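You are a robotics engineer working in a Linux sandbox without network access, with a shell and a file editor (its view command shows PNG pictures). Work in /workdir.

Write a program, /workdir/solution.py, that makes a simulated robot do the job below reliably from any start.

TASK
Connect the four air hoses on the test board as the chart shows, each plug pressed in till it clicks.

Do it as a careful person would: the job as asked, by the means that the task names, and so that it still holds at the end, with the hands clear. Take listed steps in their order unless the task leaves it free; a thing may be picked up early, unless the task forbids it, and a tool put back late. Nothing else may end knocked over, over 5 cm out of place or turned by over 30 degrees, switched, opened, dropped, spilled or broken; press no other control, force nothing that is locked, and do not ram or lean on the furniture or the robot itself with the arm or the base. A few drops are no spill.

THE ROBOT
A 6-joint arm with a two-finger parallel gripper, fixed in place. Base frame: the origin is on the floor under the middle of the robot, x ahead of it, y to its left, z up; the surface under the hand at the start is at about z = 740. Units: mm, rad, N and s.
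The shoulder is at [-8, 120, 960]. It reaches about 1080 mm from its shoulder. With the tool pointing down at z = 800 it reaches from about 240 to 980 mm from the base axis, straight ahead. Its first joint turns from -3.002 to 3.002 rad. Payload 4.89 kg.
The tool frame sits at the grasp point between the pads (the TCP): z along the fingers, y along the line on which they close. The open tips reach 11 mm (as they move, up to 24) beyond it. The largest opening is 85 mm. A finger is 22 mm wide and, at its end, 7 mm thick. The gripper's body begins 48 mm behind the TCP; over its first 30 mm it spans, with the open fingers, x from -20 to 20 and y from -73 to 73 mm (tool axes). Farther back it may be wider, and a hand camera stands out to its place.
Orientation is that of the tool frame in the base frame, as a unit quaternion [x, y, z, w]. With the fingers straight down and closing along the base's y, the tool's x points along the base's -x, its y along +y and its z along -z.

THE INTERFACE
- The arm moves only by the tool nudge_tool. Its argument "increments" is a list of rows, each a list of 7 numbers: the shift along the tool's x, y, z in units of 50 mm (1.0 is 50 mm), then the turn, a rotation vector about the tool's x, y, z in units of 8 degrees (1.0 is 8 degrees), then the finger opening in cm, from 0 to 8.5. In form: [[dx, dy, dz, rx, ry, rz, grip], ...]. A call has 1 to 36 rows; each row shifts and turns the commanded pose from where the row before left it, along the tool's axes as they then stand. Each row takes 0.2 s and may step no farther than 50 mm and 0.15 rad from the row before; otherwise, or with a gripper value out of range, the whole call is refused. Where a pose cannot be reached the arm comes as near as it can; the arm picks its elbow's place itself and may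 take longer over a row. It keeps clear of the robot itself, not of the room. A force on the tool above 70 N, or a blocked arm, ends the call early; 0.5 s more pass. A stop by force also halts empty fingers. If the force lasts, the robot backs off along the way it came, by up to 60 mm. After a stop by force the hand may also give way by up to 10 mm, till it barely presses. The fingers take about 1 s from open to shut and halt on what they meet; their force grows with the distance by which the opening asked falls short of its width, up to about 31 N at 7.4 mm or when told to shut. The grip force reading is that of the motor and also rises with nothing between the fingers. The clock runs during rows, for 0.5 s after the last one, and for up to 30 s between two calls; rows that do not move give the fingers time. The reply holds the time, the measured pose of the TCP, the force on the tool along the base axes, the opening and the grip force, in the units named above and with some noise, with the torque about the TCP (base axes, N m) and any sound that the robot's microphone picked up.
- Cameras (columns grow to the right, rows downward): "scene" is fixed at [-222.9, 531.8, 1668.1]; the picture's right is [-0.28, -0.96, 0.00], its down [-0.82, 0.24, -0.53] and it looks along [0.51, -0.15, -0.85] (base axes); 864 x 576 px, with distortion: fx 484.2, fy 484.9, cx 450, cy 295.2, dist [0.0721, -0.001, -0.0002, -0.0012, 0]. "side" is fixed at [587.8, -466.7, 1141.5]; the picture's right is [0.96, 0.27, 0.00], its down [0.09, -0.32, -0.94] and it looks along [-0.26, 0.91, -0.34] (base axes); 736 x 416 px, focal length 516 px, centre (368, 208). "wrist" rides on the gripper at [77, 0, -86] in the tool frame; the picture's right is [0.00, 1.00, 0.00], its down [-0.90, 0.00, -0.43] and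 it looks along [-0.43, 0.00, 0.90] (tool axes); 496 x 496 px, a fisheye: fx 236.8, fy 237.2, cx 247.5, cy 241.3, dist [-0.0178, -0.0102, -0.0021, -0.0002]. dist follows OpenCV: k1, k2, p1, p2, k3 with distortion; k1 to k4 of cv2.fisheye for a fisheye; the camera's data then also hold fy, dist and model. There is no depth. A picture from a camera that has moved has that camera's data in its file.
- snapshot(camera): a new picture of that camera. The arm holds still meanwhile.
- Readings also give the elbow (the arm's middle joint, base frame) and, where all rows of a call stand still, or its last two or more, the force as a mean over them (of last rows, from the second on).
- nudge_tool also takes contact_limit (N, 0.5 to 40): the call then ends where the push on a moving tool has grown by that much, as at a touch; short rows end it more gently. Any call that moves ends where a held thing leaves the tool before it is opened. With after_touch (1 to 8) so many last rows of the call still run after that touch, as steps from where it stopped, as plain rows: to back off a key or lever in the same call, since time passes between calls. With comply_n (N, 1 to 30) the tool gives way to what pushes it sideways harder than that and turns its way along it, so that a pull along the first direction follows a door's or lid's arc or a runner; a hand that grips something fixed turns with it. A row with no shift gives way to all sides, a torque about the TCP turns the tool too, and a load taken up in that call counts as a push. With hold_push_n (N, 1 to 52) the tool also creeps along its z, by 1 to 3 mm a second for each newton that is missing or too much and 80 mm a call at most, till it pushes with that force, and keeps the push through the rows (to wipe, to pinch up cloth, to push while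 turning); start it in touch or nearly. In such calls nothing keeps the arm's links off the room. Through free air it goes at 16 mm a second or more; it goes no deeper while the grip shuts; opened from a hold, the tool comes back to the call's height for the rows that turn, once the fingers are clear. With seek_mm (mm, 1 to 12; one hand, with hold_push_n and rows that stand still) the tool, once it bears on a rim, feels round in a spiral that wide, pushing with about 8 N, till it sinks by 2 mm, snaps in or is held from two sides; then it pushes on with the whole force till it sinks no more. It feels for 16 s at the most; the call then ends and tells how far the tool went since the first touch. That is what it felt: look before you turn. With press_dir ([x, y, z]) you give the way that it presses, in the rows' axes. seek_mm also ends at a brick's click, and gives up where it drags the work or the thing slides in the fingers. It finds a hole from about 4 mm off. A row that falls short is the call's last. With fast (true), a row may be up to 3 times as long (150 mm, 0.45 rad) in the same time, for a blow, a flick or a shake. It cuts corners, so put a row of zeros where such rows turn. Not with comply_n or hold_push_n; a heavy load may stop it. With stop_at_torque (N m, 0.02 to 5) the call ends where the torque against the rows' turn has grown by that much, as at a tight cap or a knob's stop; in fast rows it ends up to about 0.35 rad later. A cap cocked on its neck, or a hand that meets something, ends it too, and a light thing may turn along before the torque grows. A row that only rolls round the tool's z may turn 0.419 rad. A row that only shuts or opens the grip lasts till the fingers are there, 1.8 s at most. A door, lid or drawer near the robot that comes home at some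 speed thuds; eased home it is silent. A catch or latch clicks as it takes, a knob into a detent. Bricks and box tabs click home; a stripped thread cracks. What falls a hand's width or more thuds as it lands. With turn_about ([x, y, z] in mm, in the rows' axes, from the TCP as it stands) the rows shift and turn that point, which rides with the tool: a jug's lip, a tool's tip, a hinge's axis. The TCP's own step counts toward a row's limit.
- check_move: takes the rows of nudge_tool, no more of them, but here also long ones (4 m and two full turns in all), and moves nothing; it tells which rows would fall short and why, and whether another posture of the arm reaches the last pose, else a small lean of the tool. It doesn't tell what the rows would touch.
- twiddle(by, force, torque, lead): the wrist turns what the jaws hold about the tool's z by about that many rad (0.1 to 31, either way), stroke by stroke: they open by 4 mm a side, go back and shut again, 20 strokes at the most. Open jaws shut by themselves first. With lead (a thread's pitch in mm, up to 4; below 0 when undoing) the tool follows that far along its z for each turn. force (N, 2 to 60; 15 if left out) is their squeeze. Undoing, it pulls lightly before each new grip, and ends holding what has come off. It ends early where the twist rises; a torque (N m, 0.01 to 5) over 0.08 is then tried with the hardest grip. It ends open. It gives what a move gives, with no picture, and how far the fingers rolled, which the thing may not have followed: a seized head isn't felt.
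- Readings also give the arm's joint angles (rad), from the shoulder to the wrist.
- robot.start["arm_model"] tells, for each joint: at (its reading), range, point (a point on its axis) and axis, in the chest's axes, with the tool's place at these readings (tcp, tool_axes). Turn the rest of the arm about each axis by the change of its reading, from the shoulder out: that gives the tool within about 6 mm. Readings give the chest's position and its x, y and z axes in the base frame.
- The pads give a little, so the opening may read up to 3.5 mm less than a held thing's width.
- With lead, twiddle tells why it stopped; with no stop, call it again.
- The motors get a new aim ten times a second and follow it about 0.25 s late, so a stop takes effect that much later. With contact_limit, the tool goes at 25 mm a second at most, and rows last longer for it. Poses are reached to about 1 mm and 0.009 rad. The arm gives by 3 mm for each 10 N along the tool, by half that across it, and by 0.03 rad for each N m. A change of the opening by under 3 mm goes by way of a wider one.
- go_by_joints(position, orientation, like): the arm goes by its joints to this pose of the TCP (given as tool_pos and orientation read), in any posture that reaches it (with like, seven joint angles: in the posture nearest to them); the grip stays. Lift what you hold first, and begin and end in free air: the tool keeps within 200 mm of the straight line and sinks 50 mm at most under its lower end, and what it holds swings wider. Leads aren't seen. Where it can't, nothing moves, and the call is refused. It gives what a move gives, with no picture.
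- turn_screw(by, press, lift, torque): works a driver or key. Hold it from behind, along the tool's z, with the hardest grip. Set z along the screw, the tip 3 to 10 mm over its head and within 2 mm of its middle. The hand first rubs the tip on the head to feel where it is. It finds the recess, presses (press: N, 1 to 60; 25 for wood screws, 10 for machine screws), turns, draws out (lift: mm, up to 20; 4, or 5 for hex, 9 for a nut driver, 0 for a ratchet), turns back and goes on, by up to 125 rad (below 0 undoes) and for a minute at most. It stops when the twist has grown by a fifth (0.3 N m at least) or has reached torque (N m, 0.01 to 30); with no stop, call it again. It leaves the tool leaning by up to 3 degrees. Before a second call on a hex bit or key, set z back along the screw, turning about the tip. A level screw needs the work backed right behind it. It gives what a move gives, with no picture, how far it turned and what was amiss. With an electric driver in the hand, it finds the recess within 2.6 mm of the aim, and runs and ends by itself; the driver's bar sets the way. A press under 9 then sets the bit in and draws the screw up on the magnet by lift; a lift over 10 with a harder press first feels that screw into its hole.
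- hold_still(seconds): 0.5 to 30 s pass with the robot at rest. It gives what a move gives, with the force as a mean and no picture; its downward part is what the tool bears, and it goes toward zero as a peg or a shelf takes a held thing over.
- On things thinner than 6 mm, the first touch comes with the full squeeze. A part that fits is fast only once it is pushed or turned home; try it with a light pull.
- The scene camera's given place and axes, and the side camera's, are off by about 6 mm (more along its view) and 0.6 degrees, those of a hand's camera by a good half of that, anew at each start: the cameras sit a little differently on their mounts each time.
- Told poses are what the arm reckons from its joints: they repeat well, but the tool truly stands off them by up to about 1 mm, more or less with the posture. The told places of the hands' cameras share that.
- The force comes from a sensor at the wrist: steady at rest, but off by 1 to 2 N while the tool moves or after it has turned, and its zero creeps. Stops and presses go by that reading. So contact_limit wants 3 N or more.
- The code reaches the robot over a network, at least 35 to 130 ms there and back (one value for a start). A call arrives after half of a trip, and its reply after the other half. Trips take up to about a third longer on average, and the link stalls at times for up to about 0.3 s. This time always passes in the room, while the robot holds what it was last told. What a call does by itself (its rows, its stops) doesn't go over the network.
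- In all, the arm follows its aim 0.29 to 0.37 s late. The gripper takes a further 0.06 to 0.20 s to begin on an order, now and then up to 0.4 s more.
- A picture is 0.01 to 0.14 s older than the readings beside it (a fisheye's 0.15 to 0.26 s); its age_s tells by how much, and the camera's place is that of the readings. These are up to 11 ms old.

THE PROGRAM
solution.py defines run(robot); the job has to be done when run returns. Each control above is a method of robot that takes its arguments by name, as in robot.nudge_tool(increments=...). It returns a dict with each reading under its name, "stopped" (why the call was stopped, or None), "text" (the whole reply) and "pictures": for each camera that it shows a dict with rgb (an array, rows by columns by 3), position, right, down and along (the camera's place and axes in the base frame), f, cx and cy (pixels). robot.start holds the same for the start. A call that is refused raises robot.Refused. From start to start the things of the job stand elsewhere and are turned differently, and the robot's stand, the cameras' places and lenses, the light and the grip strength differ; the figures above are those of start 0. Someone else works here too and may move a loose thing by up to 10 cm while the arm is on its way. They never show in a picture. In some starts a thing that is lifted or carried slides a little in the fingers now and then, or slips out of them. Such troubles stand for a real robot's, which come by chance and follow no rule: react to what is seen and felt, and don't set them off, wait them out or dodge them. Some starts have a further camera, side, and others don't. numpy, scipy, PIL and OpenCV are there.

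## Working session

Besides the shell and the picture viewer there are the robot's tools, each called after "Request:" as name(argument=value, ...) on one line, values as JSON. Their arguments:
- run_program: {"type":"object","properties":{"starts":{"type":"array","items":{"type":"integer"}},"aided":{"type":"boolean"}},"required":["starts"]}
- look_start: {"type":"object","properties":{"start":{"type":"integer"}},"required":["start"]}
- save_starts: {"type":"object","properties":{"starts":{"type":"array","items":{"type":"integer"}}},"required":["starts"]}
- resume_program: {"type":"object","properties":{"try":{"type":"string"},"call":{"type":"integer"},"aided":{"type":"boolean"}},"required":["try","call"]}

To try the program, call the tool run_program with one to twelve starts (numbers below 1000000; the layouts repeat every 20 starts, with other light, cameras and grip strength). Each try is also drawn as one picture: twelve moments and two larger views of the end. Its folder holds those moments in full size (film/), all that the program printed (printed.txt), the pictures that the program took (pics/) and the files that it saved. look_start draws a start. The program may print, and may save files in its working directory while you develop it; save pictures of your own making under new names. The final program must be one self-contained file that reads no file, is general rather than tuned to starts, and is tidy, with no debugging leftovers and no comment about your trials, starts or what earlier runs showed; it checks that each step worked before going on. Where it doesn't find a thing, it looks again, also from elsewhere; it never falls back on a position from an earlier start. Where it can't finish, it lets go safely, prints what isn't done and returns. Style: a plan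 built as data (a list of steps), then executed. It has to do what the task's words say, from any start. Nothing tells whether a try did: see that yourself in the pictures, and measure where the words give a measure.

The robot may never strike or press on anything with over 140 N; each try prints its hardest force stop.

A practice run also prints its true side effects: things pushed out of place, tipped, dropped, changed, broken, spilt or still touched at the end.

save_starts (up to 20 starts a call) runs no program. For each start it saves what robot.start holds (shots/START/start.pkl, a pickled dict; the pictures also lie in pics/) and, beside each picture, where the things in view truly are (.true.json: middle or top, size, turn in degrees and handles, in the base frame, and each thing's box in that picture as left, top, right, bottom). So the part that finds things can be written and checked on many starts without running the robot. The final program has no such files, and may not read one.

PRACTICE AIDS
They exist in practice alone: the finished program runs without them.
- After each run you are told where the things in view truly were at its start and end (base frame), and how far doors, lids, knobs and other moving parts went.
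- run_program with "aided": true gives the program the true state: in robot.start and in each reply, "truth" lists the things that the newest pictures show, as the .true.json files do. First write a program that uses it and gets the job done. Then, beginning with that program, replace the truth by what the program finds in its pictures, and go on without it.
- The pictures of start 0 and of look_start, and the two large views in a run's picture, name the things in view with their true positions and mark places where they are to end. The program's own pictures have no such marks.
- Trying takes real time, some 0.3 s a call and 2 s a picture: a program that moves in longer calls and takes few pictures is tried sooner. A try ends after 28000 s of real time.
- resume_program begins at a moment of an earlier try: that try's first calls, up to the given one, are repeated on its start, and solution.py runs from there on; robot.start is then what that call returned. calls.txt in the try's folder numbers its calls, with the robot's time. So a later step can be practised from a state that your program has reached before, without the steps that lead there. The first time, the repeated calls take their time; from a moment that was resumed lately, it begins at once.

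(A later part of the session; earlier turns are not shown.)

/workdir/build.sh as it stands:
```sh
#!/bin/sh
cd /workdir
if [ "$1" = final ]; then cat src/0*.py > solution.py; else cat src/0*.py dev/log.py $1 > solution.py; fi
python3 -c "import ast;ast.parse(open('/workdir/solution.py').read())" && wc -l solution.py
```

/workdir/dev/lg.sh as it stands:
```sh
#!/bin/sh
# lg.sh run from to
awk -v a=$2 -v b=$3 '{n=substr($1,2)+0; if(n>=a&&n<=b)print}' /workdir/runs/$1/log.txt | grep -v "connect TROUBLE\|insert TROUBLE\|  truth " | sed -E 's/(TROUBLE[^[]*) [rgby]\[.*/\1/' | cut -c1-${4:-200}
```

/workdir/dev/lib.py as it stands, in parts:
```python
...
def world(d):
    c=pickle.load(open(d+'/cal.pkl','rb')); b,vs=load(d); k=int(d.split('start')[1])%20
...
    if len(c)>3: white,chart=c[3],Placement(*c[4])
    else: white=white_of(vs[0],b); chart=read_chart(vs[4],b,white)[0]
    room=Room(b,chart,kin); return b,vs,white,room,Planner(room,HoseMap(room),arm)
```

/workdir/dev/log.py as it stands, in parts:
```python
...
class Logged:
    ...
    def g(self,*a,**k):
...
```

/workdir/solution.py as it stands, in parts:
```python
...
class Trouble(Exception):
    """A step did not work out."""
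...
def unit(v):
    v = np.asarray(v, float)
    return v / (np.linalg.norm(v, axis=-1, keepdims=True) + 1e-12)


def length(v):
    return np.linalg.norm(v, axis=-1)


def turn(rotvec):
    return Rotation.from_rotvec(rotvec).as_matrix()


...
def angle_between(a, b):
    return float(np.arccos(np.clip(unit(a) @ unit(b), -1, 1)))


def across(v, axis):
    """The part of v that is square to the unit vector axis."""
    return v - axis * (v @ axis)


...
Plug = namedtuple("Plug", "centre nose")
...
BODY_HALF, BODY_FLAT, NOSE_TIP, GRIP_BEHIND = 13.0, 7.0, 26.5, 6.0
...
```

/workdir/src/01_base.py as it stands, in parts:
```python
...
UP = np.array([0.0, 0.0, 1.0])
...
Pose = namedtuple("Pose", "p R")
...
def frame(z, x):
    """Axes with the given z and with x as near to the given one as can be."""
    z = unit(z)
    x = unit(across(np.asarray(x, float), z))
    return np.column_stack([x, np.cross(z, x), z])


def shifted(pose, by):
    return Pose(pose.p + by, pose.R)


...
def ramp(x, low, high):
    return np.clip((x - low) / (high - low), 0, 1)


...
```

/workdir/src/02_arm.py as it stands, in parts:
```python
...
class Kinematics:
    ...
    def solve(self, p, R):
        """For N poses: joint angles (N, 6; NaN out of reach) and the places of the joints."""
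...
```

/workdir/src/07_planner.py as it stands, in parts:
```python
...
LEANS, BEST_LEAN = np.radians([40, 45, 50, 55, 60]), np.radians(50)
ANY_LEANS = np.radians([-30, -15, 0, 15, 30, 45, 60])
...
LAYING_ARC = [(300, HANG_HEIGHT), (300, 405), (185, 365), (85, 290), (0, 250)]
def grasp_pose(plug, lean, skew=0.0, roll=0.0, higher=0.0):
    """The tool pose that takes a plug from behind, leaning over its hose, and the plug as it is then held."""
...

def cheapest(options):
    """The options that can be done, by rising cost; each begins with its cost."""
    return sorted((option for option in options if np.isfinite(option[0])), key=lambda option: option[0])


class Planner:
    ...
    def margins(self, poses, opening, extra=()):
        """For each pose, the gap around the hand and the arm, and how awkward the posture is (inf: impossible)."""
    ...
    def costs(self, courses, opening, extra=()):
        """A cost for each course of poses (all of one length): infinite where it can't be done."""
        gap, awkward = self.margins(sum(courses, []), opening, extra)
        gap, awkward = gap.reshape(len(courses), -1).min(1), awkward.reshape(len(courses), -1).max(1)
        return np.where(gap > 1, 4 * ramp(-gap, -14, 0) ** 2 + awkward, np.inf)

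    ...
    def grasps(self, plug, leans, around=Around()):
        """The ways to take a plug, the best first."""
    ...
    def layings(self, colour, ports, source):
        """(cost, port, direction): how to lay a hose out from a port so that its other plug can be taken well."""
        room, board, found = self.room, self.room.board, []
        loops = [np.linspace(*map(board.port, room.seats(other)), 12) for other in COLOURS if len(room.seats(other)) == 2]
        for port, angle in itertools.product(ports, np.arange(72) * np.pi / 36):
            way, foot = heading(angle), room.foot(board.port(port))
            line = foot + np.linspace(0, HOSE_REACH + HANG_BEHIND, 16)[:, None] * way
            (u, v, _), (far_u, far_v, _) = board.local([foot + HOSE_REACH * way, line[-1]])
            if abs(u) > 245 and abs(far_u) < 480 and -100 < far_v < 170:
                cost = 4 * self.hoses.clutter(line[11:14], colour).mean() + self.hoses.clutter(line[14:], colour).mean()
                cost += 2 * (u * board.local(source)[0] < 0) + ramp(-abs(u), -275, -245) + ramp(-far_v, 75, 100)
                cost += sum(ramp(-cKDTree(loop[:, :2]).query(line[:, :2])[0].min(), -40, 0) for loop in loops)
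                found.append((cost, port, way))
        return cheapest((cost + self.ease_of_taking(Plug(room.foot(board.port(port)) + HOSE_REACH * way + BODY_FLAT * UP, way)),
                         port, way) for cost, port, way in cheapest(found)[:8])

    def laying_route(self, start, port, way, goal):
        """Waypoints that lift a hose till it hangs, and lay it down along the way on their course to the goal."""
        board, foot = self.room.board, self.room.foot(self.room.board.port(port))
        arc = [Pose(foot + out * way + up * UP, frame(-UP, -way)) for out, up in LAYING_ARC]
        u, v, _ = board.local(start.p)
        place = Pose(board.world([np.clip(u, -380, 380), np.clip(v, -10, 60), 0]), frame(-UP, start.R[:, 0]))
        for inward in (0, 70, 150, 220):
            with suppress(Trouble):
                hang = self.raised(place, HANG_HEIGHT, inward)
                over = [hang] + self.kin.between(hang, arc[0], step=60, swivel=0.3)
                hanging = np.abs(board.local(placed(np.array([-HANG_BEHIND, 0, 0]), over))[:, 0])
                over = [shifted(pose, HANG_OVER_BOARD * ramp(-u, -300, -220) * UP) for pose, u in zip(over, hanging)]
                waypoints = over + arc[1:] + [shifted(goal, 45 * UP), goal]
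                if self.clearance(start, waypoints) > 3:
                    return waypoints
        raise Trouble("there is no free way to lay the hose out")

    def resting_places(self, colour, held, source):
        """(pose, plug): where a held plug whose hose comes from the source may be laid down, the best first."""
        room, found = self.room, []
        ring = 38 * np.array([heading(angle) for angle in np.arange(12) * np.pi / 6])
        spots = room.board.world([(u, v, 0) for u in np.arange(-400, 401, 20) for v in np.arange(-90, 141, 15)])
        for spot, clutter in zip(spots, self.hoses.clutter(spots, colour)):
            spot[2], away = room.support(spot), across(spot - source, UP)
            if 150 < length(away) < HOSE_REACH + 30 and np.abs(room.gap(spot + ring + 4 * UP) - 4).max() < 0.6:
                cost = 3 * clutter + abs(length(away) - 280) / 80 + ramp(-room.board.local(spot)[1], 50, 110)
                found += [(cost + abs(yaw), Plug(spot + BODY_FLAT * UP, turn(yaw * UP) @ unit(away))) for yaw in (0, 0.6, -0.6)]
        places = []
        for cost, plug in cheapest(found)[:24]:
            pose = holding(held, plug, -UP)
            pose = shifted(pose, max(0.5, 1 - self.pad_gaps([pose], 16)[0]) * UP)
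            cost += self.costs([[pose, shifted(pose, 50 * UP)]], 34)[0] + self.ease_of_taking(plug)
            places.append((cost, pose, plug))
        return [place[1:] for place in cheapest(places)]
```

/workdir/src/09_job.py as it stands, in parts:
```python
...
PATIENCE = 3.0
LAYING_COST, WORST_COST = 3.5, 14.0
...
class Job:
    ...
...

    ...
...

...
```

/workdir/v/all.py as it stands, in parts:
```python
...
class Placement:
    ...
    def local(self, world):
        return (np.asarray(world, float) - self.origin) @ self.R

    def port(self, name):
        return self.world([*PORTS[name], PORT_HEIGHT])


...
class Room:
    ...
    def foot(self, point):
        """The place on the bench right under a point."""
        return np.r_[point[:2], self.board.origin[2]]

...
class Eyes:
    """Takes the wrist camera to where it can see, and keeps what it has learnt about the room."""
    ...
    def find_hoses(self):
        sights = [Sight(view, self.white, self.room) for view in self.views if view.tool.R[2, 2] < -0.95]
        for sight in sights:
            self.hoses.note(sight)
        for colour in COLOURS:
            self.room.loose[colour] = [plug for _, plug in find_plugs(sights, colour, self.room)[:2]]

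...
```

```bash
        self.arm = Arm(robot)
        self.eyes = Eyes(self.arm)
        self.hand = self.room = self.planner = None
        self.ports, self.order, self.proud = {}, [], {}
        self.failed_grasps, self.setbacks = [], 0.0

    def survey(self):
        """Finds the board, the chart and the hoses. Hoses go first that have a port near their side of the board."""
        self.eyes.find_board()
        self.ports = self.eyes.find_chart()
        self.eyes.find_hoses()
        self.room, self.planner, self.hand = self.eyes.room, self.eyes.planner, Hand(self.arm, self.eyes)

        def depth(colour):
            sides = [np.sign(self.room.board.local(plug.centre)[0]) for plug in self.room.loose[colour]]
            return min([-side * PORTS[port][0] for side in sides for port in self.ports[colour]] + [np.inf])

        self.order = sorted(COLOURS, key=depth)

    def remaining(self):
        """The steps that are left to do."""
        steps = [Step(self.reseat, (port,)) for port in self.proud]
        return steps + [Step(self.connect, (colour, ends)) for colour in self.order for ends in (1, 2)
                        if len(self.room.seats(colour)) < ends]

    def approaches(self, colour, plug):
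        """(cost, port, trail, laying) for where a plug may go, and how its hose then trails.

        The first plug of a hose is carried straight to its port only if the second can stay where it lies.
        """
        room, board, ports = self.room, self.room.board, self.ports[colour]
        if room.seats(colour):
            return [(0.0, port, board.port(seat) - board.port(port), None)
                    for port, seat in (ports, ports[::-1]) if port not in room.seated]
        found = [(LAYING_COST + cost, port, way, way) for cost, port, way in self.planner.layings(colour, ports, plug.centre)[:3]]
        mates = [other for other in room.loose[colour] if length(other.centre - plug.centre) > 20]
        for mate, port in itertools.product([] if self.eyes.hoses.crossed(colour) else mates[:1], ports):
            trail = across(mate.centre - board.port(port), UP)
            drag = max(length(trail) - HOSE_REACH, 0)
            if drag < 50 and length(trail) > 150:
                cost = self.planner.ease_of_taking(Plug(mate.centre - drag * unit(trail), mate.nose), self.around(mate))
                found.append((cost + drag / 25 + 0.7 * (port in VALVE_PORTS), port, trail, None))
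        return cheapest(found)[:4]

    def around(self, plug):
        return Around([other for colour in COLOURS if len(self.room.seats(colour)) < 2
                       for other in self.room.loose[colour] if length(other.centre - plug.centre) > 12])

    def grudge(self, grasp):
        """A cost for being like grasps that have failed."""
        return sum(1 + 2.5 * (smallest_turn(grasp.pose.R, pose.R) < 0.06)
                   for pose in self.failed_grasps if length(pose.p - grasp.pose.p) < 20)

    def ways(self, colour, plug, around):
        """The ways to bring this plug into a port, the best first."""
        grasps = sorted((grasp._replace(cost=grasp.cost + self.grudge(grasp))
                         for grasp in self.planner.grasps(plug, LEANS, around)), key=lambda grasp: grasp.cost)
        return cheapest(Way(cost + more, grasp, port, facing, laying)
                        for cost, port, trail, laying in self.approaches(colour, plug)
                        for more, grasp, facing in self.planner.deliveries(grasps, port, trail))

    def feasible(self, colour, way):
        """Whether the arm can get through all of a way."""
        lifted = shifted(way.grasp.pose, 40 * UP)
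        try:
            self.planner.route(self.arm.aim, lifted, TRAVEL_HEIGHTS)
            route = self.hand.route(lifted, colour, way.grasp.held, way.port, way.facing, way.laying)
        except Trouble:
            return False
        return self.arm.can_reach(shifted(lifted, 60 * UP), way.grasp.pose, *route, shifted(route[-1], -HOVER_HEIGHT * UP))

    def take(self, colour, plug, grasp):
        self.failed_grasps.append(grasp.pose)
        self.hand.take(colour, plug, grasp)
        self.room.loose[colour] = [other for other in self.room.loose[colour] if length(other.centre - plug.centre) > 20]

    def plug_in(self, colour, port, facing, laying):
        """Brings the held plug into its port, and notes where that leaves the hose's other end."""
        room, hand, foot = self.room, self.hand, self.room.foot(self.room.board.port(port))
        hand.carry(hand.route(self.arm.aim, colour, hand.held, port, facing, laying))
        if laying is not None:
            room.loose[colour] = [Plug(foot + HOSE_REACH * laying + BODY_FLAT * UP, laying)]
        hand.insert(port, facing)
        self.failed_grasps, self.setbacks = [], 0.0

    def deliver(self, colour):
        """Brings a loose plug into a port; one that cannot be taken well for that is laid elsewhere instead."""
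        def effort(plug):
            return min([way.cost for way in self.ways(colour, plug, self.around(plug))] + [30 + len(self.failed_grasps) % 2])

        plugs = self.eyes.search(colour)
        plug, around = self.eyes.examine(colour, min(plugs, key=effort) if plugs[1:] else plugs[0])
        self.arm.grip = 34.0
        for way in self.ways(colour, plug, around)[:12]:
            if way.cost < WORST_COST and self.feasible(colour, way):
                self.take(colour, plug, way.grasp)
                return self.plug_in(colour, way.port, way.facing, way.laying)
        grasps = self.planner.grasps(plug, ANY_LEANS, around)
        for grasp in sorted(grasps, key=lambda grasp: grasp.cost + self.grudge(grasp) + abs(grasp.lean))[:8]:
            if self.arm.can_reach(shifted(grasp.pose, 100 * UP), grasp.pose):
                self.take(colour, plug, grasp)
                self.hand.lay_down()
                raise Trouble(f"the {colour} plug had to be laid down for a better grasp")
        raise Trouble(f"the fingers cannot get at the {colour} plug", PATIENCE)

    def start_over(self, colour):
        """Draws the seated end of a hose out again, and lays the hose out anew."""
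        self.setbacks = 0.0
        self.hand.unplug(self.room.seats(colour)[0])
        here = self.arm.aim
        for _, port, laying in self.planner.layings(colour, self.ports[colour], here.p):
            for _, facing in self.planner.facings(self.hand.held, here, port, laying)[:2]:
                try:
                    self.hand.route(here, colour, self.hand.held, port, facing, laying)
                except Trouble:
                    continue
                return self.plug_in(colour, port, facing, laying)
        raise Trouble(f"there is no room to lay the {colour} hose out")

    def connect(self, colour, ends):
        """Works on a hose till so many of its ends are seated."""
        while len(self.room.seats(colour)) < ends:
            if self.setbacks >= PATIENCE and self.room.seats(colour):
                self.start_over(colour)
            else:
                self.deliver(colour)

    def reseat(self, port):
        """Presses in anew a plug that has come up from its seat."""
        if port in self.proud:
            self.hand.insert(port, self.hand.unplug(port, self.proud.pop(port)))

    def inspect(self):
        """Looks at every plug that was pressed in."""
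        for port, height in self.eyes.inspect().items():
            if np.isinf(height):
                self.room.loose[self.room.seated.pop(port)] = []
            elif height > PROUD_HEIGHT:
                self.proud[port] = height

    def withdraw(self):
        self.eyes.look(self.room.board.origin, 450, self.room.board.v)

    def execute(self, plan):
        """Does the steps in their order; a step that goes wrong is tried again."""
        for step in plan:
            self.failed_grasps, self.setbacks = [], 0.0
            for _ in range(TRIES):
                try:
                    step.action(*step.args)
                    break
                except Trouble as trouble:
                    print(f"{step.action.__name__}{list(step.args)}: {trouble}")
                    self.setbacks += trouble.weight
                    if self.hand:
                        self.hand.get_clear()


def run(robot):
    job = Job(robot)
    job.execute([Step(job.survey, ())])
    if not job.hand:
        print("Not done: no hose is connected, as the board or its chart was not found.")
        return
    for _ in range(ROUNDS):
        if job.remaining():
            job.execute(job.remaining() + [Step(job.inspect, ())])
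    job.execute([Step(job.withdraw, ())])
    open_ports = [f"{colour} to {port}" for colour in COLOURS for port in job.ports[colour]
                  if port not in job.room.seated or port in job.proud]
    print("Not done: " + ", ".join(open_ports) if open_ports else "All four hoses are connected.")
E
python3 - <<'E'
p='/workdir/dev/log.py'
s=open(p).read()
a=s.index("trace(Job,'survey'"); b=s.index("_held_plug=held_plug")
s=s[:a]+'''trace(Job,'survey',after=cal); trace(Job,'connect',True,scene); trace(Job,'start_over',True); trace(Job,'reseat',True); trace(Job,'inspect',after=lambda s:scene(s)); trace(Job,'withdraw',quiet=True); trace(Job,'plug_in',True,quiet=True)
trace(Job,'feasible',after=lambda s,c,w:'cost %.1f %s'%(w.cost,w.port)); trace(Job,'deliver',quiet=True)
trace(Eyes,'search',after=lambda s,c:'crossed %d '%s.hoses.crossed(c)+truth(c)); trace(Eyes,'examine',after=lambda s,c,p:truth(c)); trace(Eyes,'confirm',after=lambda s,c,p:'from '+show(p)); trace(Eyes,'inspect'); trace(Eyes,'look',quiet=True); trace(Eyes,'go',quiet=True)
trace(Hand,'take',True,lambda s,*a:'%s open %.1f'%(show(s.held),s.arm.opening)); trace(Hand,'insert',quiet=True); trace(Hand,'carry',after=lambda s,g:'F %s open %.1f'%(s.arm.load,s.arm.opening))
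trace(Hand,'press',after=lambda s,seat,*a:'%s | off %s open %.1f'%(G.trace,(s.arm.pose.p-seat.p)[:2],s.arm.opening)); trace(Hand,'lower'); trace(Hand,'lay_down',after=lambda s:show(s.room.loose)); trace(Hand,'put_down'); trace(Hand,'unplug',True); trace(Hand,'get_clear',quiet=True)
'''+s[b:]
s=s.replace("('look','press','carry','lower')","('look','press','carry','lower','go')")
s=s.replace("    if isinstance(x,Pose): return","    if isinstance(x,Around): return 'Around(%d plugs, %d strands)'%(len(x.plugs),len(x.strands))\n    if isinstance(x,Pose): return")
s=s.replace("loc(rep['tool_pos']),rep['contact_force'],rep['opening'])","loc(rep['tool_pos']),'load',np.array(rep['contact_force'])-Rotation.from_quat(rep['orientation']).as_matrix()@G.job.arm.sensor_offset,rep['opening'])")
s=s.replace("(rep['stopped'] or '')[:60]","(rep['stopped'] or '').replace('the force on the tool changed by as much','TUG')[:40]")
s=s.replace("            LOG(' '*len(G.stack)+name,'TROUBLE',e,truth())\n            if not getattr(e,'shot',0):\n                e.shot=1\n","            if not getattr(e,'shot',0):\n                e.shot=1; LOG(' '*len(G.stack)+name,'TROUBLE',e)\n")
open(p,'w').write(s)
p='/workdir/dev/lib.py'
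s=open(p).read()
s=s.replace("    kin=Kinematics(pickle.load(open(f'/workdir/shots/{k}/start.pkl','rb')))","    import types; arm=Arm(types.SimpleNamespace(start=pickle.load(open(f'/workdir/shots/{k}/start.pkl','rb')))); kin=arm.kin; arm.grip=34")
s=s.replace("Planner(room,kin)","Planner(room,HoseMap(room),arm)")
open(p,'w').write(s)
E
cat > dev/t9.py <<'E'
exec(open('dev/lib.py').read())
import types
PO={'yellow':('PUSH OUT','B'),'blue':('PUSH IN','A'),'green':('CLAMP OPEN','D'),'red':('CLAMP SHUT','C')}
for d in sorted(glob.glob('runs/007*')+glob.glob('runs/012_start[0247]'),key=lambda s:int(s.split('start')[1])):
    b,vs,white,room,pl=world(d); t0=time.time()
    job=Job.__new__(Job); job.arm=pl.arm; job.room=room; job.planner=pl; job.ports=PO; job.failed_grasps=[]
    e=job.eyes=Eyes(pl.arm); e.board,e.white,e.room,e.hoses,e.planner,e.views=b,white,room,pl.hoses,pl,vs[:8]; e.find_hoses(); job.hand=Hand(pl.arm,e)
    pl.arm.can_reach=lambda *a:True
    out=[]
    for c in ('yellow','green','red','blue'):
        W=cheapest((w.cost,w,p) for p in room.loose[c] for w in job.ways(c,p,job.around(p))[:12])
        k=next((i for i,(_,w,p) in enumerate(W) if job.feasible(c,w)),None)
        if k is None: out.append('%s NONE(%d,%d)'%(c,len(room.loose[c]),len(W)))
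        else:
            _,w,p=W[k]; out.append('%s%s #%d %.1f %s %s'%(c[0],'X'*int(pl.hoses.crossed(c)),k,w.cost,w.port[-4:],'direct' if w.laying is None else b.local(b.port(w.port)+300*w.laying)[:2].round()))
        for port in PO[c]: room.seated[port]=c
        room.loose[c]=[]; pl.hoses.forget(c)
    print(d[14:],' | '.join(out),'%.0fs'%(time.time()-t0))
E
python3 dev/t9.py
```

```text
0 y #0 0.9  OUT direct | g #0 1.0 OPEN direct | r #0 6.0 C [-265.  -52.] | b #0 6.3 A [-390.   -0.] 12s
1 y #0 1.0  OUT direct | g #0 1.0 OPEN direct | r #0 6.1 C [-265.   52.] | b #0 6.2 A [-389.   26.] 12s
2 y #0 1.9  OUT direct | g #0 1.4 OPEN direct | r #0 6.1 C [-265.  -52.] | b #0 6.2 A [-389.   26.] 12s
3 y #0 3.4  OUT direct | g #0 4.9 OPEN direct | r #0 8.0 C [-265.  -52.] | b #0 7.9 A [-389.   26.] 12s
4 y #0 2.1  OUT direct | g #0 0.8 OPEN direct | r #0 6.5 C [-265.   52.] | b #0 6.2 A [-389.  -26.] 13s
5 yX #0 5.2 B [-320.  -78.] | gX #0 6.7 OPEN [305. -51.] | r #0 6.2 C [-265.  -52.] | b #0 6.8 A [-389.   26.] 12s
6 yX #0 4.0 B [-302.  127.] | gX #16 5.6 OPEN [321. -30.] | r #0 6.1 C [-265.   52.] | b #0 6.3 A [-389.   26.] 12s
7 y #0 1.3  OUT direct | g #0 1.0 OPEN direct | red NONE(2,0) | b #0 6.8 A [-389.  -26.] 12s
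8 y #0 0.8  OUT direct | g #0 1.4 OPEN direct | r #0 6.9 C [-265.   52.] | b #0 6.2 A [-389.   26.] 13s
9 yX #0 4.4  OUT [-416.  -30.] | gX #0 4.3 OPEN [321. -30.] | r #0 2.8 C direct | b #0 6.3 A [-389.  -26.] 13s
12 y #0 0.8  OUT direct | g #0 1.7 OPEN direct | r #0 6.1 C [-265.  -52.] | b #0 6.3 A [-389.   26.] 14s
14 yX #0 6.6 B [-320.  -78.] | g #0 0.9 OPEN direct | r #0 6.3 C [-265.  -52.] | b #0 6.3 A [-389.   26.] 13s
16 yX #0 7.0 B [265.  52.] | g #0 4.5 OPEN [321. -30.] | r #0 6.3 C [-265.  -52.] | b #0 6.3 A [-385.  -52.] 13s
19 yX #0 3.9 B [-302.  127.] | g #0 1.1 OPEN direct | r #0 6.0 C [-265.  -52.] | b #0 6.7 A [-389.   26.] 12s
```

```bash
cd /workdir && python3 - <<'E'
def edit(path,*pairs):
    s=open(path).read()
    for a,b in pairs:
        assert s.count(a)==1,(path,a,s.count(a))
        s=s.replace(a,b)
    open(path,'w').write(s)
edit('src/07_planner.py',
('''                cost += sum(ramp(-cKDTree(loop[:, :2]).query(line[:, :2])[0].min(), -40, 0) for loop in loops)
                found.append((cost, port, way))
''','''                cost += sum(3 * ramp(-cKDTree(line[:, :2]).query(loop[:, :2])[0], -110, 0).mean() for loop in loops)
                found.append((cost + self.costs([laying_arc(foot, way)], 16)[0], port, way))
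'''),
('''        board, foot = self.room.board, self.room.foot(self.room.board.port(port))
        arc = [Pose(foot + out * way + up * UP, frame(-UP, -way)) for out, up in LAYING_ARC]
''','''        board = self.room.board
        arc = laying_arc(self.room.foot(board.port(port)), way)
'''),
('''def cheapest(options):''','''def laying_arc(foot, way):
    return [Pose(foot + out * way + up * UP, frame(-UP, -way)) for out, up in LAYING_ARC]


def cheapest(options):'''))
E
cat > dev/t10.py <<'E'
exec(open('dev/lib.py').read())
b,vs,white,room,pl=world('runs/012_start7')
e=Eyes(pl.arm); e.board,e.white,e.room,e.hoses,e.planner,e.views=b,white,room,pl.hoses,pl,vs[:8]; e.find_hoses()
print(b.local(pl.kin.base))
for p in room.loose['red']:
    print(b.local(p.centre),p.nose@b.R,len(pl.grasps(p,LEANS)),[(round(np.degrees(g.lean)),round(g.cost,1)) for g in pl.grasps(p,ANY_LEANS)[:3]])
    for lean in LEANS:
        pose=grasp_pose(p,lean)[0]; ps=[shifted(pose,r*UP) for r in (0,25,60,110)]
        print(pl.margins(ps,34), pl.kin.solve(np.array([pose.p]),np.array([pose.R]))[0])
E
python3 dev/t10.py; dev/lg.sh 012_start7 190 300 150 | grep -v "press\|lower" | head -30
```

```text
[ 112.9  -587.72  219.92]
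[-382.19   33.62    8.13] [ 0.01 -1.    0.03] 0 [(-30, np.float64(0.0)), (-15, np.float64(0.0)), (0, np.float64(0.0))]
(array([-794.98, -794.98, -794.98, -794.98]), array([inf, inf, inf, inf])) [[1.2   nan  nan  nan 1.3  0.31]]
(array([-794.98, -794.98, -794.98, -794.98]), array([inf, inf, inf, inf])) [[1.19  nan  nan  nan 1.28 0.28]]
(array([-794.98, -794.98, -794.98, -794.98]), array([inf, inf, inf, inf])) [[1.19  nan  nan  nan 1.27 0.25]]
(array([-794.98, -794.98, -794.98, -794.98]), array([inf, inf, inf, inf])) [[1.18  nan  nan  nan 1.25 0.22]]
(array([-794.98, -794.98, -794.98, -794.98]), array([inf, inf, inf, inf])) [[1.18  nan  nan  nan 1.23 0.19]]
[-441.87   33.45    8.4 ] [ 0.01 -1.    0.03] 0 [(-30, np.float64(0.0)), (-15, np.float64(0.0)), (0, np.float64(0.0))]
(array([-794.98, -794.98, -794.98, -794.98]), array([inf, inf, inf, inf])) [[1.26  nan  nan  nan 1.27 0.35]]
(array([-794.98, -794.98, -794.98, -794.98]), array([inf, inf, inf, inf])) [[1.25  nan  nan  nan 1.25 0.32]]
(array([-794.98, -794.98, -794.98, -794.98]), array([inf, inf, inf, inf])) [[1.24  nan  nan  nan 1.23 0.29]]
(array([-794.98, -794.98, -794.98, -794.98]), array([inf, inf, inf, inf])) [[1.24  nan  nan  nan 1.21 0.25]]
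(array([-794.98, -794.98, -794.98, -794.98]), array([inf, inf, inf, inf])) [[1.23  nan  nan  nan 1.19 0.22]]
[190 t344]   search -> [Plug([-442.1   33.2    7.5] -90° p2.4), Plug([-382.2   33.1    7.4] -90° p2.9)] r[-442   31    7] y-90 t90 r[-382   32    7] y
[194 t358]   examine -> [Plug([-382.6   34.     7. ] -89° p0.0), [Plug([-442.9   34.1    7.5] -90° p-0.1)]] r[-442   31    7] y-90 t90 r[-382   32    
[194 t358]   move_aside red Plug([-382.6   34.     7. ] -89° p0.0) [Plug([-442.9   34.1    7.5] -90° p-0.1)]
[195 t358]    take red Plug([-382.6   34.     7. ] -89° p0.0) Grasp(lean 0 open 34 cost 0.0 head -89)
[203 t374]    take -> None Held([-0.2  0.  18. ] lean 0.0 skew 0.0) open 16.1
[208 t387]    lay_down -> None {red:[Plug([-442.1   33.2    7.5] -90° p2.4), Plug([-260.  135.    7.] 29° p0.0)], green:[], blue:[Plug([451.9 -53.3   
[208 t387]   move_aside -> None 
[210 t393]   search -> [Plug([-445.9   17.9    7. ] -94° p-2.3), Plug([-258.6  133.3    5.9] -12° p0.6)] r[-446   16    7] y-94 t90 r[-256  134    7] 
[214 t405]   examine -> [Plug([-259.2  134.1    7. ] -11° p0.0), []] r[-446   16    7] y-94 t90 r[-256  134    7] y-12 t90
[215 t405]   take red Plug([-259.2  134.1    7. ] -11° p0.0) Grasp(lean 40 open 34 cost 3.0 head 4)
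[215 t405]   take TROUBLE there is no free way for the arm
[218 t409]  connect red C
[220 t415]   search -> [Plug([-258.4  133.5    5.7] -12° p1.1), Plug([-445.9   16.6    6.8] -91° p9.8)] r[-446   16    7] y-94 t90 r[-256  134    7] y
[224 t427]   examine -> [Plug([-259.1  134.3    7. ] -11° p0.0), []] r[-446   16    7] y-94 t90 r[-256  134    7] y-12 t90
[224 t427]   move_aside red Plug([-259.1  134.3    7. ] -11° p0.0) []
[225 t427]    take red Plug([-259.1  134.3    7. ] -11° p0.0) Grasp(lean -15 open 34 cost 0.3 head -20)
[234 t442]    take -> None Held([-0.8  0.  21.2] lean -15.0 skew 0.0) open 16.1
[239 t453]    lay_down -> None {red:[Plug([-445.9   16.6    6.8] -91° p9.8), Plug([-240.  -60.    7.] -20° p0.0)], green:[], blue:[Plug([451.9 -53.3  
[239 t453]   move_aside -> None 
[241 t457]   search -> [Plug([-238.1  -60.7    6.6] -57° p-1.2), Plug([-462.2   -0.3    5.3] -145° p1.2)] r[-463   -1    7] y-146 t90 r[-237  -62    7
[245 t471]   examine -> [Plug([-238.7  -59.9    7. ] -57° p0.0), []] r[-463   -1    7] y-146 t90 r[-237  -62    7] y-58 t90
[246 t471]   take red Plug([-238.7  -59.9    7. ] -57° p0.0) Grasp(lean 50 open 34 cost 0.0 head -57)
[252 t485]   take -> None Held([-3.6  0.  24.6] lean 50.0 skew 0.0) open 16.1
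[252 t485]   insert C 104°
[253 t491]    carry -> None F [-8.6 -0.8  0.7] open 16.1
[254 t491]     held: axial 0.2 side 0.2 skew -0.1 expect [29.7 -1.1 96.1] r[-260   -4   10] y-151 t73 r[30 -3 96] y-76 t1
[276 t523]  connect -> None r[-260   -4   10] y-151 t73 r[31 -1 64] y-76 t1
[276 t523]  connect red CLAMP SHUT
[278 t526]   search -> [Plug([-257.9   -3.3    8.5] -170° p-14.6)] r[-260   -4   10] y-151 t73 r[31 -1 64] y-76 t1
[282 t539]   examine -> [Plug([-258.6   -2.9   11.4] -171° p-16.5), []] r[-260   -4   10] y-151 t73 r[31 -1 64] y-76 t1
```

```bash
cd /workdir && python3 - <<'E'
def edit(path,*pairs):
    s=open(path).read()
    for a,b in pairs:
        assert s.count(a)==1,(path,a,s.count(a))
        s=s.replace(a,b)
    open(path,'w').write(s)
edit('src/07_planner.py',
('''        room, found = self.room, []
        ring =''','''        room, found, nose = self.room, [], across(self.arm.aim.R @ held.nose, UP)
        ring ='''),
('''                found += [(cost + abs(yaw), Plug(spot + BODY_FLAT * UP, turn(yaw * UP) @ unit(away))) for yaw in (0, 0.6, -0.6)]
''','''                for yaw in (0, 0.6, -0.6):
                    plug = Plug(spot + BODY_FLAT * UP, turn(yaw * UP) @ unit(away))
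                    found.append((cost + abs(yaw) + 0.6 * angle_between(plug.nose, nose), plug))
'''),
('''        for cost, plug in cheapest(found)[:24]:''','''        for cost, plug in cheapest(found)[:30]:'''))
edit('src/09_job.py',
('''            return min([way.cost for way in self.ways(colour, plug, self.around(plug))] + [30 + len(self.failed_grasps) % 2])
''','''            failures = sum(length(pose.p - plug.centre) < 45 for pose in self.failed_grasps)
            remote = length(plug.centre - self.arm.kin.base) / 300
            return min([way.cost for way in self.ways(colour, plug, self.around(plug))] + [WORST_COST]) + failures + remote
'''),
('''        raise Trouble(f"the fingers cannot get at the {colour} plug", PATIENCE)''',
'''        self.failed_grasps += 3 * [Pose(plug.centre, np.eye(3))]
        raise Trouble(f"the fingers cannot get at the {colour} plug", PATIENCE)'''))
E
python3 dev/t9.py | cut -c1-150; ./build.sh; python3 -m pyflakes solution.py 2>/dev/null | head
```

```text
0 y #0 0.9  OUT direct | g #0 1.0 OPEN direct | r #0 6.8 C [-265.  -52.] | b #0 7.2 A [-389.  -26.] 14s
1 y #0 1.0  OUT direct | g #0 1.0 OPEN direct | r #0 7.1 C [-265.  -52.] | b #0 7.1 A [-390.   -0.] 14s
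2 y #0 1.9  OUT direct | g #0 1.4 OPEN direct | r #0 6.9 C [-265.  -52.] | b #0 7.2 A [-390.    0.] 15s
3 y #0 3.4  OUT direct | g #0 4.9 OPEN direct | r #0 8.8 C [-265.  -52.] | b #0 8.8 A [-390.   -0.] 15s
4 y #0 2.1  OUT direct | g #0 0.8 OPEN direct | r #0 7.9 C [-269.   26.] | b #0 7.1 A [-389.  -26.] 14s
5 yX #0 5.2 B [-320.  -78.] | gX #0 6.7 OPEN [305. -51.] | r #0 7.0 C [-265.  -52.] | b #0 7.7 A [-390.   -0.] 15s
6 yX #0 4.0 B [-302.  127.] | gX #0 5.6 OPEN [321. -30.] | r #0 7.0 C [-265.  -52.] | b #0 7.3 A [-390.   -0.] 16s
7 y #0 1.3  OUT direct | g #0 1.0 OPEN direct | red NONE(2,0) | b #0 7.3 H IN [-321.  -30.] 15s
8 y #0 0.8  OUT direct | g #0 1.4 OPEN direct | r #0 8.2 C [-265.  -52.] | b #0 7.2 A [-390.   -0.] 17s
9 yX #0 4.4  OUT [-416.  -30.] | gX #0 4.3 OPEN [321. -30.] | r #0 2.8 C direct | b #0 7.2 A [-389.  -26.] 16s
12 y #0 0.8  OUT direct | g #0 1.7 OPEN direct | r #0 6.9 C [-265.  -52.] | b #0 7.2 A [-390.   -0.] 17s
14 yX #0 6.6 B [-320.  -78.] | g #0 0.9 OPEN direct | r #0 7.1 C [-265.  -52.] | b #0 7.2 A [-390.   -0.] 15s
16 yX #0 7.0 B [265.  52.] | g #0 4.5 OPEN [321. -30.] | r #0 7.1 C [-265.  -52.] | b #0 6.8 H IN [-375.  142.] 14s
19 yX #0 4.3 B [-302.  127.] | g #0 1.1 OPEN direct | r #0 6.8 C [-265.  -52.] | b #0 7.7 A [-390.   -0.] 14s
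1730 solution.py
```

```bash
cd /workdir && ./build.sh && ls runs | tail -3 && python3 -c "import solution; print('import ok')"
```

```text
1730 solution.py
012_start7
012_start8
012_start9
import ok
```

Request:
run_program(starts=[5,6,7,9], aided=true)

```text
start 5: the program ran to its end; ended at 1035 s after 399 calls; force stops 0; side effects: none; picture: runs/013_start5/film.png
truly, at the start (base frame, mm): blue air hose middle [713.0, 68.0, 743.0]; blue plug middle [617.0, -10.0, 747.0], turned -36.0 degrees; blue plug middle [665.0, -46.0, 747.0], turned -37.0 degrees; yellow air hose middle [257.0, 590.0, 745.0]; yellow plug middle [179.0, 496.0, 747.0], turned -24.0 degrees; yellow plug middle [233.0, 466.0, 747.0], turned -28.0 degrees; red air hose middle [219.0, 610.0, 743.0]; red plug middle [100.0, 586.0, 747.0], turned -65.0 degrees; red plug middle [121.0, 532.0, 747.0], turned -58.0 degrees; green air hose middle [731.0, 133.0, 744.0]; green plug middle [600.0, 117.0, 747.0], turned -72.0 degrees; green plug middle [640.0, 60.0, 747.0], turned -69.0 degrees
truly, at the end (base frame, mm): blue air hose middle [351.0, 422.0, 804.0]; blue plug middle [332.0, 346.0, 804.0], turned 39.0 degrees; blue plug middle [443.0, 437.0, 803.0], turned -128.0 degrees; yellow air hose middle [424.0, 410.0, 816.0]; yellow plug middle [376.0, 503.0, 803.0], turned 130.0 degrees; yellow plug middle [375.0, 304.0, 803.0], turned 39.0 degrees; red air hose middle [502.0, 306.0, 820.0]; red plug middle [417.0, 262.0, 803.0], turned 39.0 degrees; red plug middle [617.0, 263.0, 804.0], turned -150.0 degrees; green air hose middle [553.0, 241.0, 815.0]; green plug middle [549.0, 330.0, 803.0], turned -151.0 degrees; green plug middle [460.0, 219.0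, 804.0], turned 29.0 degrees; hose chart middle [591.0, 620.0, 873.0], turned -39.0 degrees
connect['green', 2]: the green hose has caught on something
All four hoses are connected.

start 6: the program ran to its end; ended at 2494 s after 954 calls; force stops 0; side effects: none; picture: runs/013_start6/film.png
truly, at the start (base frame, mm): blue air hose middle [776.0, 73.0, 744.0]; blue plug middle [671.0, 21.0, 747.0], turned -50.0 degrees; blue plug middle [696.0, -27.0, 747.0], turned -48.0 degrees; yellow air hose middle [344.0, 592.0, 743.0]; yellow plug middle [223.0, 586.0, 747.0], turned -78.0 degrees; yellow plug middle [236.0, 527.0, 747.0], turned -78.0 degrees; red air hose middle [183.0, 622.0, 743.0]; red plug middle [61.0, 599.0, 747.0], turned -65.0 degrees; red plug middle [87.0, 544.0, 747.0], turned -65.0 degrees; green air hose middle [754.0, 149.0, 744.0]; green plug middle [626.0, 139.0, 747.0], turned -73.0 degrees; green plug middle [654.0, 88.0, 747.0], turned -76.0 degrees
truly, at the end (base frame, mm): blue air hose middle [419.0, 491.0, 805.0]; blue plug middle [403.0, 417.0, 804.0], turned 40.0 degrees; blue plug middle [514.0, 507.0, 803.0], turned -129.0 degrees; yellow air hose middle [492.0, 485.0, 800.0]; yellow plug middle [447.0, 574.0, 803.0], turned 132.0 degrees; yellow plug middle [446.0, 375.0, 803.0], turned 9.0 degrees; red air hose middle [614.0, 299.0, 812.0]; red plug middle [687.0, 334.0, 804.0], turned -49.0 degrees; red plug middle [488.0, 332.0, 803.0], turned -22.0 degrees; green air hose middle [610.0, 303.0, 806.0]; green plug middle [530.0, 290.0, 804.0], turned 150.0 degrees; green plug middle [620.0, 401.0, 804.0], turned -139.0 degrees; hose chart middle [629.0, 643.0, 873.0], turned -46.0 degrees
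connect['yellow', 1]: the yellow hose has caught on something
connect['yellow', 2]: the yellow hose has caught on something
connect['green', 1]: the green hose has caught on something
connect['green', 1]: the green hose has caught on something
connect['green', 2]: the green hose has caught on something
connect['red', 1]: the red hose has caught on something
connect['red', 1]: the red hose has caught on something
connect['red', 1]: the red hose has caught on something
connect['red', 1]: the red hose has caught on something
connect['red', 2]: the red hose has caught on something
connect['red', 2]: the red hose has caught on something
connect['red', 2]: the red hose has caught on something
connect['red', 2]: the red hose has caught on something
connect['blue', 1]: the blue hose has caught on something
connect['blue', 1]: the fingers cannot get at the blue plug
connect['blue', 1]: the blue hose has caught on something
connect['blue', 1]: the blue hose has caught on something
connect['blue', 1]: the blue hose has caught on something
connect['blue', 2]: the blue hose has caught on something
All four hoses are connected.

start 7: the program ran to its end; ended at 2877 s after 1231 calls; force stops 0; side effects: none; picture: runs/013_start7/film.png
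truly, at the start (base frame, mm): blue air hose middle [740.0, 241.0, 743.0]; blue plug middle [634.0, 178.0, 747.0], turned -45.0 degrees; blue plug middle [676.0, 136.0, 747.0], turned -45.0 degrees; yellow air hose middle [242.0, 657.0, 743.0]; yellow plug middle [148.0, 609.0, 747.0], turned -72.0 degrees; yellow plug middle [167.0, 552.0, 747.0], turned -72.0 degrees; red air hose middle [211.0, 893.0, 743.0]; red plug middle [105.0, 830.0, 747.0], turned -45.0 degrees; red plug middle [148.0, 788.0, 747.0], turned -45.0 degrees; green air hose middle [574.0, 324.0, 743.0]; green plug middle [473.0, 253.0, 747.0], turned -41.0 degrees; green plug middle [518.0, 214.0, 747.0], turned -41.0 degrees
truly, at the end (base frame, mm): blue air hose middle [390.0, 581.0, 874.0]; blue plug middle [332.0, 559.0, 803.0], turned 170.0 degrees; blue plug middle [444.0, 649.0, 804.0], turned 159.0 degrees; yellow air hose middle [433.0, 625.0, 859.0]; yellow plug middle [376.0, 715.0, 804.0], turned -100.0 degrees; yellow plug middle [375.0, 516.0, 803.0], turned -101.0 degrees; red air hose middle [498.0, 449.0, 826.0]; red plug middle [417.0, 474.0, 803.0], turned -122.0 degrees; red plug middle [617.0, 475.0, 803.0], turned 12.0 degrees; green air hose middle [519.0, 458.0, 809.0]; green plug middle [459.0, 431.0, 803.0], turned -91.0 degrees; green plug middle [549.0, 543.0, 803.0], turned -123.0 degrees; hose chart middle [637.0, 791.0, 873.0], turned -49.0 degrees
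connect['yellow', 1]: the yellow hose has caught on something
connect['yellow', 1]: the yellow hose has caught on something
connect['yellow', 1]: the yellow hose has caught on something
connect['yellow', 1]: the yellow hose has caught on something
connect['yellow', 1]: the yellow hose has caught on something
connect['yellow', 1]: the yellow hose has caught on something
connect['yellow', 1]: the yellow plug had to be laid down for a better grasp
connect['yellow', 2]: the yellow hose has caught on something
connect['yellow', 2]: the yellow hose has caught on something
connect['green', 1]: the green hose has caught on something
connect['green', 2]: the green hose has caught on something
connect['red', 1]: the red hose has caught on something
connect['red', 1]: the red hose has caught on something
connect['red', 1]: the red hose has caught on something
connect['red', 1]: the red hose has caught on something
connect['red', 1]: the red hose has caught on something
connect['red', 1]: the red plug did not click into C
connect['red', 2]: the red plug has slipped out of the fingers
connect['blue', 1]: the blue hose has caught on something
connect['blue', 1]: the blue hose has caught on something
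connect['blue', 1]: the blue hose has caught on something
connect['blue', 2]: the blue hose has caught on something
All four hoses are connected.

start 9: the program ran to its end; ended at 6533 s after 3674 calls; force stops 0; side effects: al green plug0 on the floor; al green plug1 on the floor; picture: runs/013_start9/film.png
truly, at the start (base frame, mm): blue air hose middle [719.0, 198.0, 743.0]; blue plug middle [596.0, 196.0, 747.0], turned -75.0 degrees; blue plug middle [612.0, 138.0, 747.0], turned -75.0 degrees; yellow air hose middle [195.0, 566.0, 748.0]; yellow plug middle [130.0, 472.0, 747.0], turned -33.0 degrees; yellow plug middle [180.0, 439.0, 747.0], turned -33.0 degrees; red air hose middle [243.0, 702.0, 743.0]; red plug middle [123.0, 689.0, 747.0], turned -74.0 degrees; red plug middle [140.0, 631.0, 747.0], turned -74.0 degrees; green air hose middle [610.0, 246.0, 743.0]; green plug middle [496.0, 215.0, 747.0], turned -68.0 degrees; green plug middle [518.0, 160.0, 747.0], turned -68.0 degrees
truly, at the end (base frame, mm): blue air hose middle [362.0, 478.0, 849.0]; blue plug middle [373.0, 578.0, 804.0], turned 161.0 degrees; blue plug middle [261.0, 488.0, 804.0], turned -58.0 degrees; yellow air hose middle [243.0, 551.0, 816.0]; yellow plug middle [304.0, 446.0, 803.0], turned 0.0 degrees; yellow plug middle [305.0, 645.0, 803.0], turned 66.0 degrees; red air hose middle [445.0, 376.0, 810.0]; red plug middle [347.0, 403.0, 804.0], turned 80.0 degrees; red plug middle [546.0, 404.0, 804.0], turned -171.0 degrees; green air hose middle [354.0, 83.0, 9.0]; green plug middle [247.0, 104.0, 10.0], turned 44.0 degrees; green plug middle [251.0, 130.0, 7.0], turned 98.0 degrees; hose chart middle [554.0, 669.0, 873.0], turned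 -50.0 degrees
]: no loose green plug is to be seen
connect['green', 2]: no loose green plug is to be seen
connect['green', 2]: no loose green plug is to be seen
connect['green', 2]: no loose green plug is to be seen
inspect[]: the camera cannot get there
inspect[]: the camera cannot get there
inspect[]: the camera cannot get there
inspect[]: the camera cannot get there
inspect[]: the camera cannot get there
inspect[]: the camera cannot get there
inspect[]: the camera cannot get there
inspect[]: the camera cannot get there
inspect[]: the camera cannot get there
inspect[]: the camera cannot get there
inspect[]: the camera cannot get there
inspect[]: the camera cannot get there
connect['green', 1]: no loose green plug is to be seen
connect['green', 1]: no loose green plug is to be seen
connect['green', 1]: no loose green plug is to be seen
connect['green', 1]: no loose green plug is to be seen
connect['green', 1]: no loose green plug is to be seen
connect['green', 1]: no loose green plug is to be seen
connect['green', 1]: no loose green plug is to be seen
connect['green', 1]: no loose green plug is to be seen
connect['green', 1]: no loose green plug is to be seen
connect['green', 1]: no loose green plug is to be seen
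connect['green', 1]: no loose green plug is to be seen
connect['green', 1]: no loose green plug is to be seen
connect['green', 2]: no loose green plug is to be seen
connect['green', 2]: no loose green plug is to be seen
connect['green', 2]: no loose green plug is to be seen
connect['green', 2]: no loose green plug is to be seen
connect['green', 2]: no loose green plug is to be seen
connect['green', 2]: no loose green plug is to be seen
connect['green', 2]: no loose green plug is to be seen
connect['green', 2]: no loose green plug is to be seen
connect['green', 2]: no loose green plug is to be seen
connect['green', 2]: no loose green plug is to be seen
connect['green', 2]: no loose green plug is to be seen
connect['green', 2]: no loose green plug is to be seen
inspect[]: the camera cannot get there
inspect[]: the camera cannot get there
inspect[]: the camera cannot get there
inspect[]: the camera cannot get there
inspect[]: the camera cannot get there
inspect[]: the camera cannot get there
inspect[]: the camera cannot get there
inspect[]: the camera cannot get there
inspect[]: the camera cannot get there
inspect[]: the camera cannot get there
inspect[]: the camera cannot get there
inspect[]: the camera cannot get there
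Not done: green to CLAMP OPEN, green to D
```

```bash
cd /workdir; for s in 5 6; do echo == $s; grep -h "TUG\|carry \|plug_in\|take ->" runs/013_start$s/log.txt | cut -c1-150 | head -36; done
```

```text
== 5
[35 t79]     carry -> None F [ 0.1 -1.7 -3.2] open 16.0
[35 t79]    take -> None Held([-3.3  0.  24.1] lean 50.0 skew 0.0) open 16.0
[35 t79]    plug_in yellow B 175° -164°
[37 t125]     carry -> None F [-0.6  1.9 -3.3] open 16.0
[78 t192]     carry -> None F [1.  3.  3.1] open 16.3
[78 t192]    take -> None Held([-3.   0.  23.7] lean 50.0 skew 0.0) open 16.3
[78 t192]    plug_in yellow PUSH OUT -34° None
[80 t217]     carry -> None F [ 2.2  4.4 -0.3] open 16.3
[122 t292]     carry -> None F [ 1.4 -1.7 -0.9] open 16.0
[122 t292]    take -> None Held([-2.9  0.  24.6] lean 50.0 skew 0.0) open 16.0
[122 t292]    plug_in green CLAMP OPEN -14° -39°
[124 t335]     carry -> None F [-1.3 -1.2  2.3] open 16.0
[167 t409]     carry -> None F [ 0.8 -3.  -4.3] open 16.0
[167 t409]    take -> None Held([-2.7  0.  24. ] lean 50.0 skew 0.0) open 16.0
[167 t409]    plug_in green D 135° None
[168 t430]     carry TROUBLE the green hose has caught on something
[172 t445]    carry -> None F [ 0.  -2.7 -1.8] open 16.0
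[193 t492]     carry -> None F [-0.2 -0.4 -1. ] open 14.1
[193 t492]    take -> None Held([-0.8  0.  24.9] lean 40.0 skew 0.0) open 14.1
[193 t492]    plug_in green D 135° None
[194 t511]     carry -> None F [ 0.7 -0.6 -2.8] open 14.1
[232 t583]     carry -> None F [0.1 1.4 1.3] open 16.0
[232 t583]    take -> None Held([-4.3  0.  22.5] lean 60.0 skew 0.0) open 16.0
[232 t583]    plug_in red C 175° -169°
[234 t626]     carry -> None F [ 0.3 -2.  -0.1] open 16.0
[274 t699]     carry -> None F [-0.4  3.2  3.1] open 16.0
[274 t699]    take -> None Held([-2.3  0.  23.7] lean 45.0 skew 0.0) open 16.0
[274 t699]    plug_in red CLAMP SHUT -74° None
[276 t731]     carry -> None F [ 3.8  1.9 -2.3] open 16.0
[317 t808]     carry -> None F [ 1.5 -2.4 -2.3] open 16.0
[317 t808]    take -> None Held([-4.4  0.  23.1] lean 60.0 skew 0.0) open 16.0
[317 t808]    plug_in blue A 175° -179°
[320 t880]     carry -> None F [ 0.8  2.6 -2. ] open 16.0
[361 t953]     carry -> None F [-0.2  3.4  3.4] open 16.0
[361 t953]    take -> None Held([-2.1  0.  24.4] lean 50.0 skew 0.0) open 16.0
[361 t953]    plug_in blue PUSH IN -54° None
== 6
[35 t82]     carry -> None F [-1.8 -1.7  4.5] open 16.0
[35 t82]    take -> None Held([-3.1  0.  23.9] lean 50.0 skew 0.0) open 16.0
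[35 t82]    plug_in yellow B 135° 155°
[36 t96]     ! carry stopped in row 14: TUG as was asked; the  [-277.7  -13.5  386.6] load [-6.4 -3.3  6. ] 16.0
[37 t97]     carry TROUBLE the yellow hose has caught on something
[41 t107]     ! carry stopped in row 24: TUG as was asked; the  [-177.9   44.3  241.9] load [-1.1 -2.6  2.9] 16.0
[43 t118]    carry -> None F [3.3 1.6 3.2] open 16.0
[64 t169]     carry -> None F [-0.   0.6 -1.3] open 16.0
[64 t169]    take -> None Held([-1.7  0.  24.4] lean 40.0 skew 0.0) open 16.0
[64 t169]    plug_in yellow B 145° 155°
[65 t190]     ! carry stopped in row 22: TUG as was asked; the  [-148.7   68.3  544. ] load [-0.9 -0.4  2.5] 16.0
[67 t219]     ! carry stopped in row 36: TUG as was asked; the  [-19.2  -7.7 183.9] load [-0.7 -0.8  2.8] 16.0
[69 t225]     carry -> None F [-0.1  0.3  1.8] open 16.0
[108 t298]     carry TROUBLE the yellow hose has caught on something
[112 t311]    carry TROUBLE the yellow hose has caught on something
[135 t360]     carry -> None F [ 0.1 -1.1  0.3] open 16.0
[135 t360]    take -> None Held([-3.1  0.  25.1] lean 50.0 skew 0.0) open 16.0
[135 t360]    plug_in yellow PUSH OUT -34° None
[136 t373]     ! carry stopped in row 29: TUG as was asked; the  [-186.5  151.4  248.2] load [-3.2 -1.   4.3] 16.0
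[138 t381]     carry -> None F [-0.9  0.6  1. ] open 16.0
[180 t461]     carry TROUBLE the green hose has caught on something
[184 t472]     ! carry stopped in row 22: TUG as was asked; the  [190.9  37.8 180.2] load [-2.5 -0.5  9.3] 16.0
[185 t473]    carry TROUBLE the green hose has caught on something
[208 t528]     carry -> None F [ 2.1 -1.7  2.3] open 16.0
[208 t528]    take -> None Held([-2.8  0.  24.5] lean 50.0 skew 0.0) open 16.0
[208 t528]    plug_in green CLAMP OPEN -14° -39°
[209 t538]     ! carry stopped in row 10: TUG as was asked; the  [323.9 -35.3 284. ] load [ 0.  -3.8  5.7] 16.0
[210 t539]     carry TROUBLE the green hose has caught on something
[214 t555]     ! carry stopped in row 18: TUG as was asked; the  [ 36.9  65.2 197.9] load [ 0.7 -3.5  3.2] 16.0
[216 t565]    carry -> None F [-1.  -1.7  2.6] open 16.0
[217 t567]     ! lower stopped in row 2: TUG as was asked; the   [-23.5  86.2  38.7] load [-2.5 -2.5  5.3] 16.0
[218 t568]     ! lower stopped in row 2: TUG as was asked; the   [-23.2  86.   38.4] load [-2.3 -2.4  4.6] 16.0
[235 t616]     carry -> None F [-0.2  1.1 -2.8] open 16.0
[235 t616]    take -> None Held([-2.8  0.  24.4] lean 50.0 skew 0.0) open 16.0
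[235 t616]    plug_in green D -14° 0°
[237 t668]     carry -> None F [-0.7 -2.8  1. ] open 16.0
```

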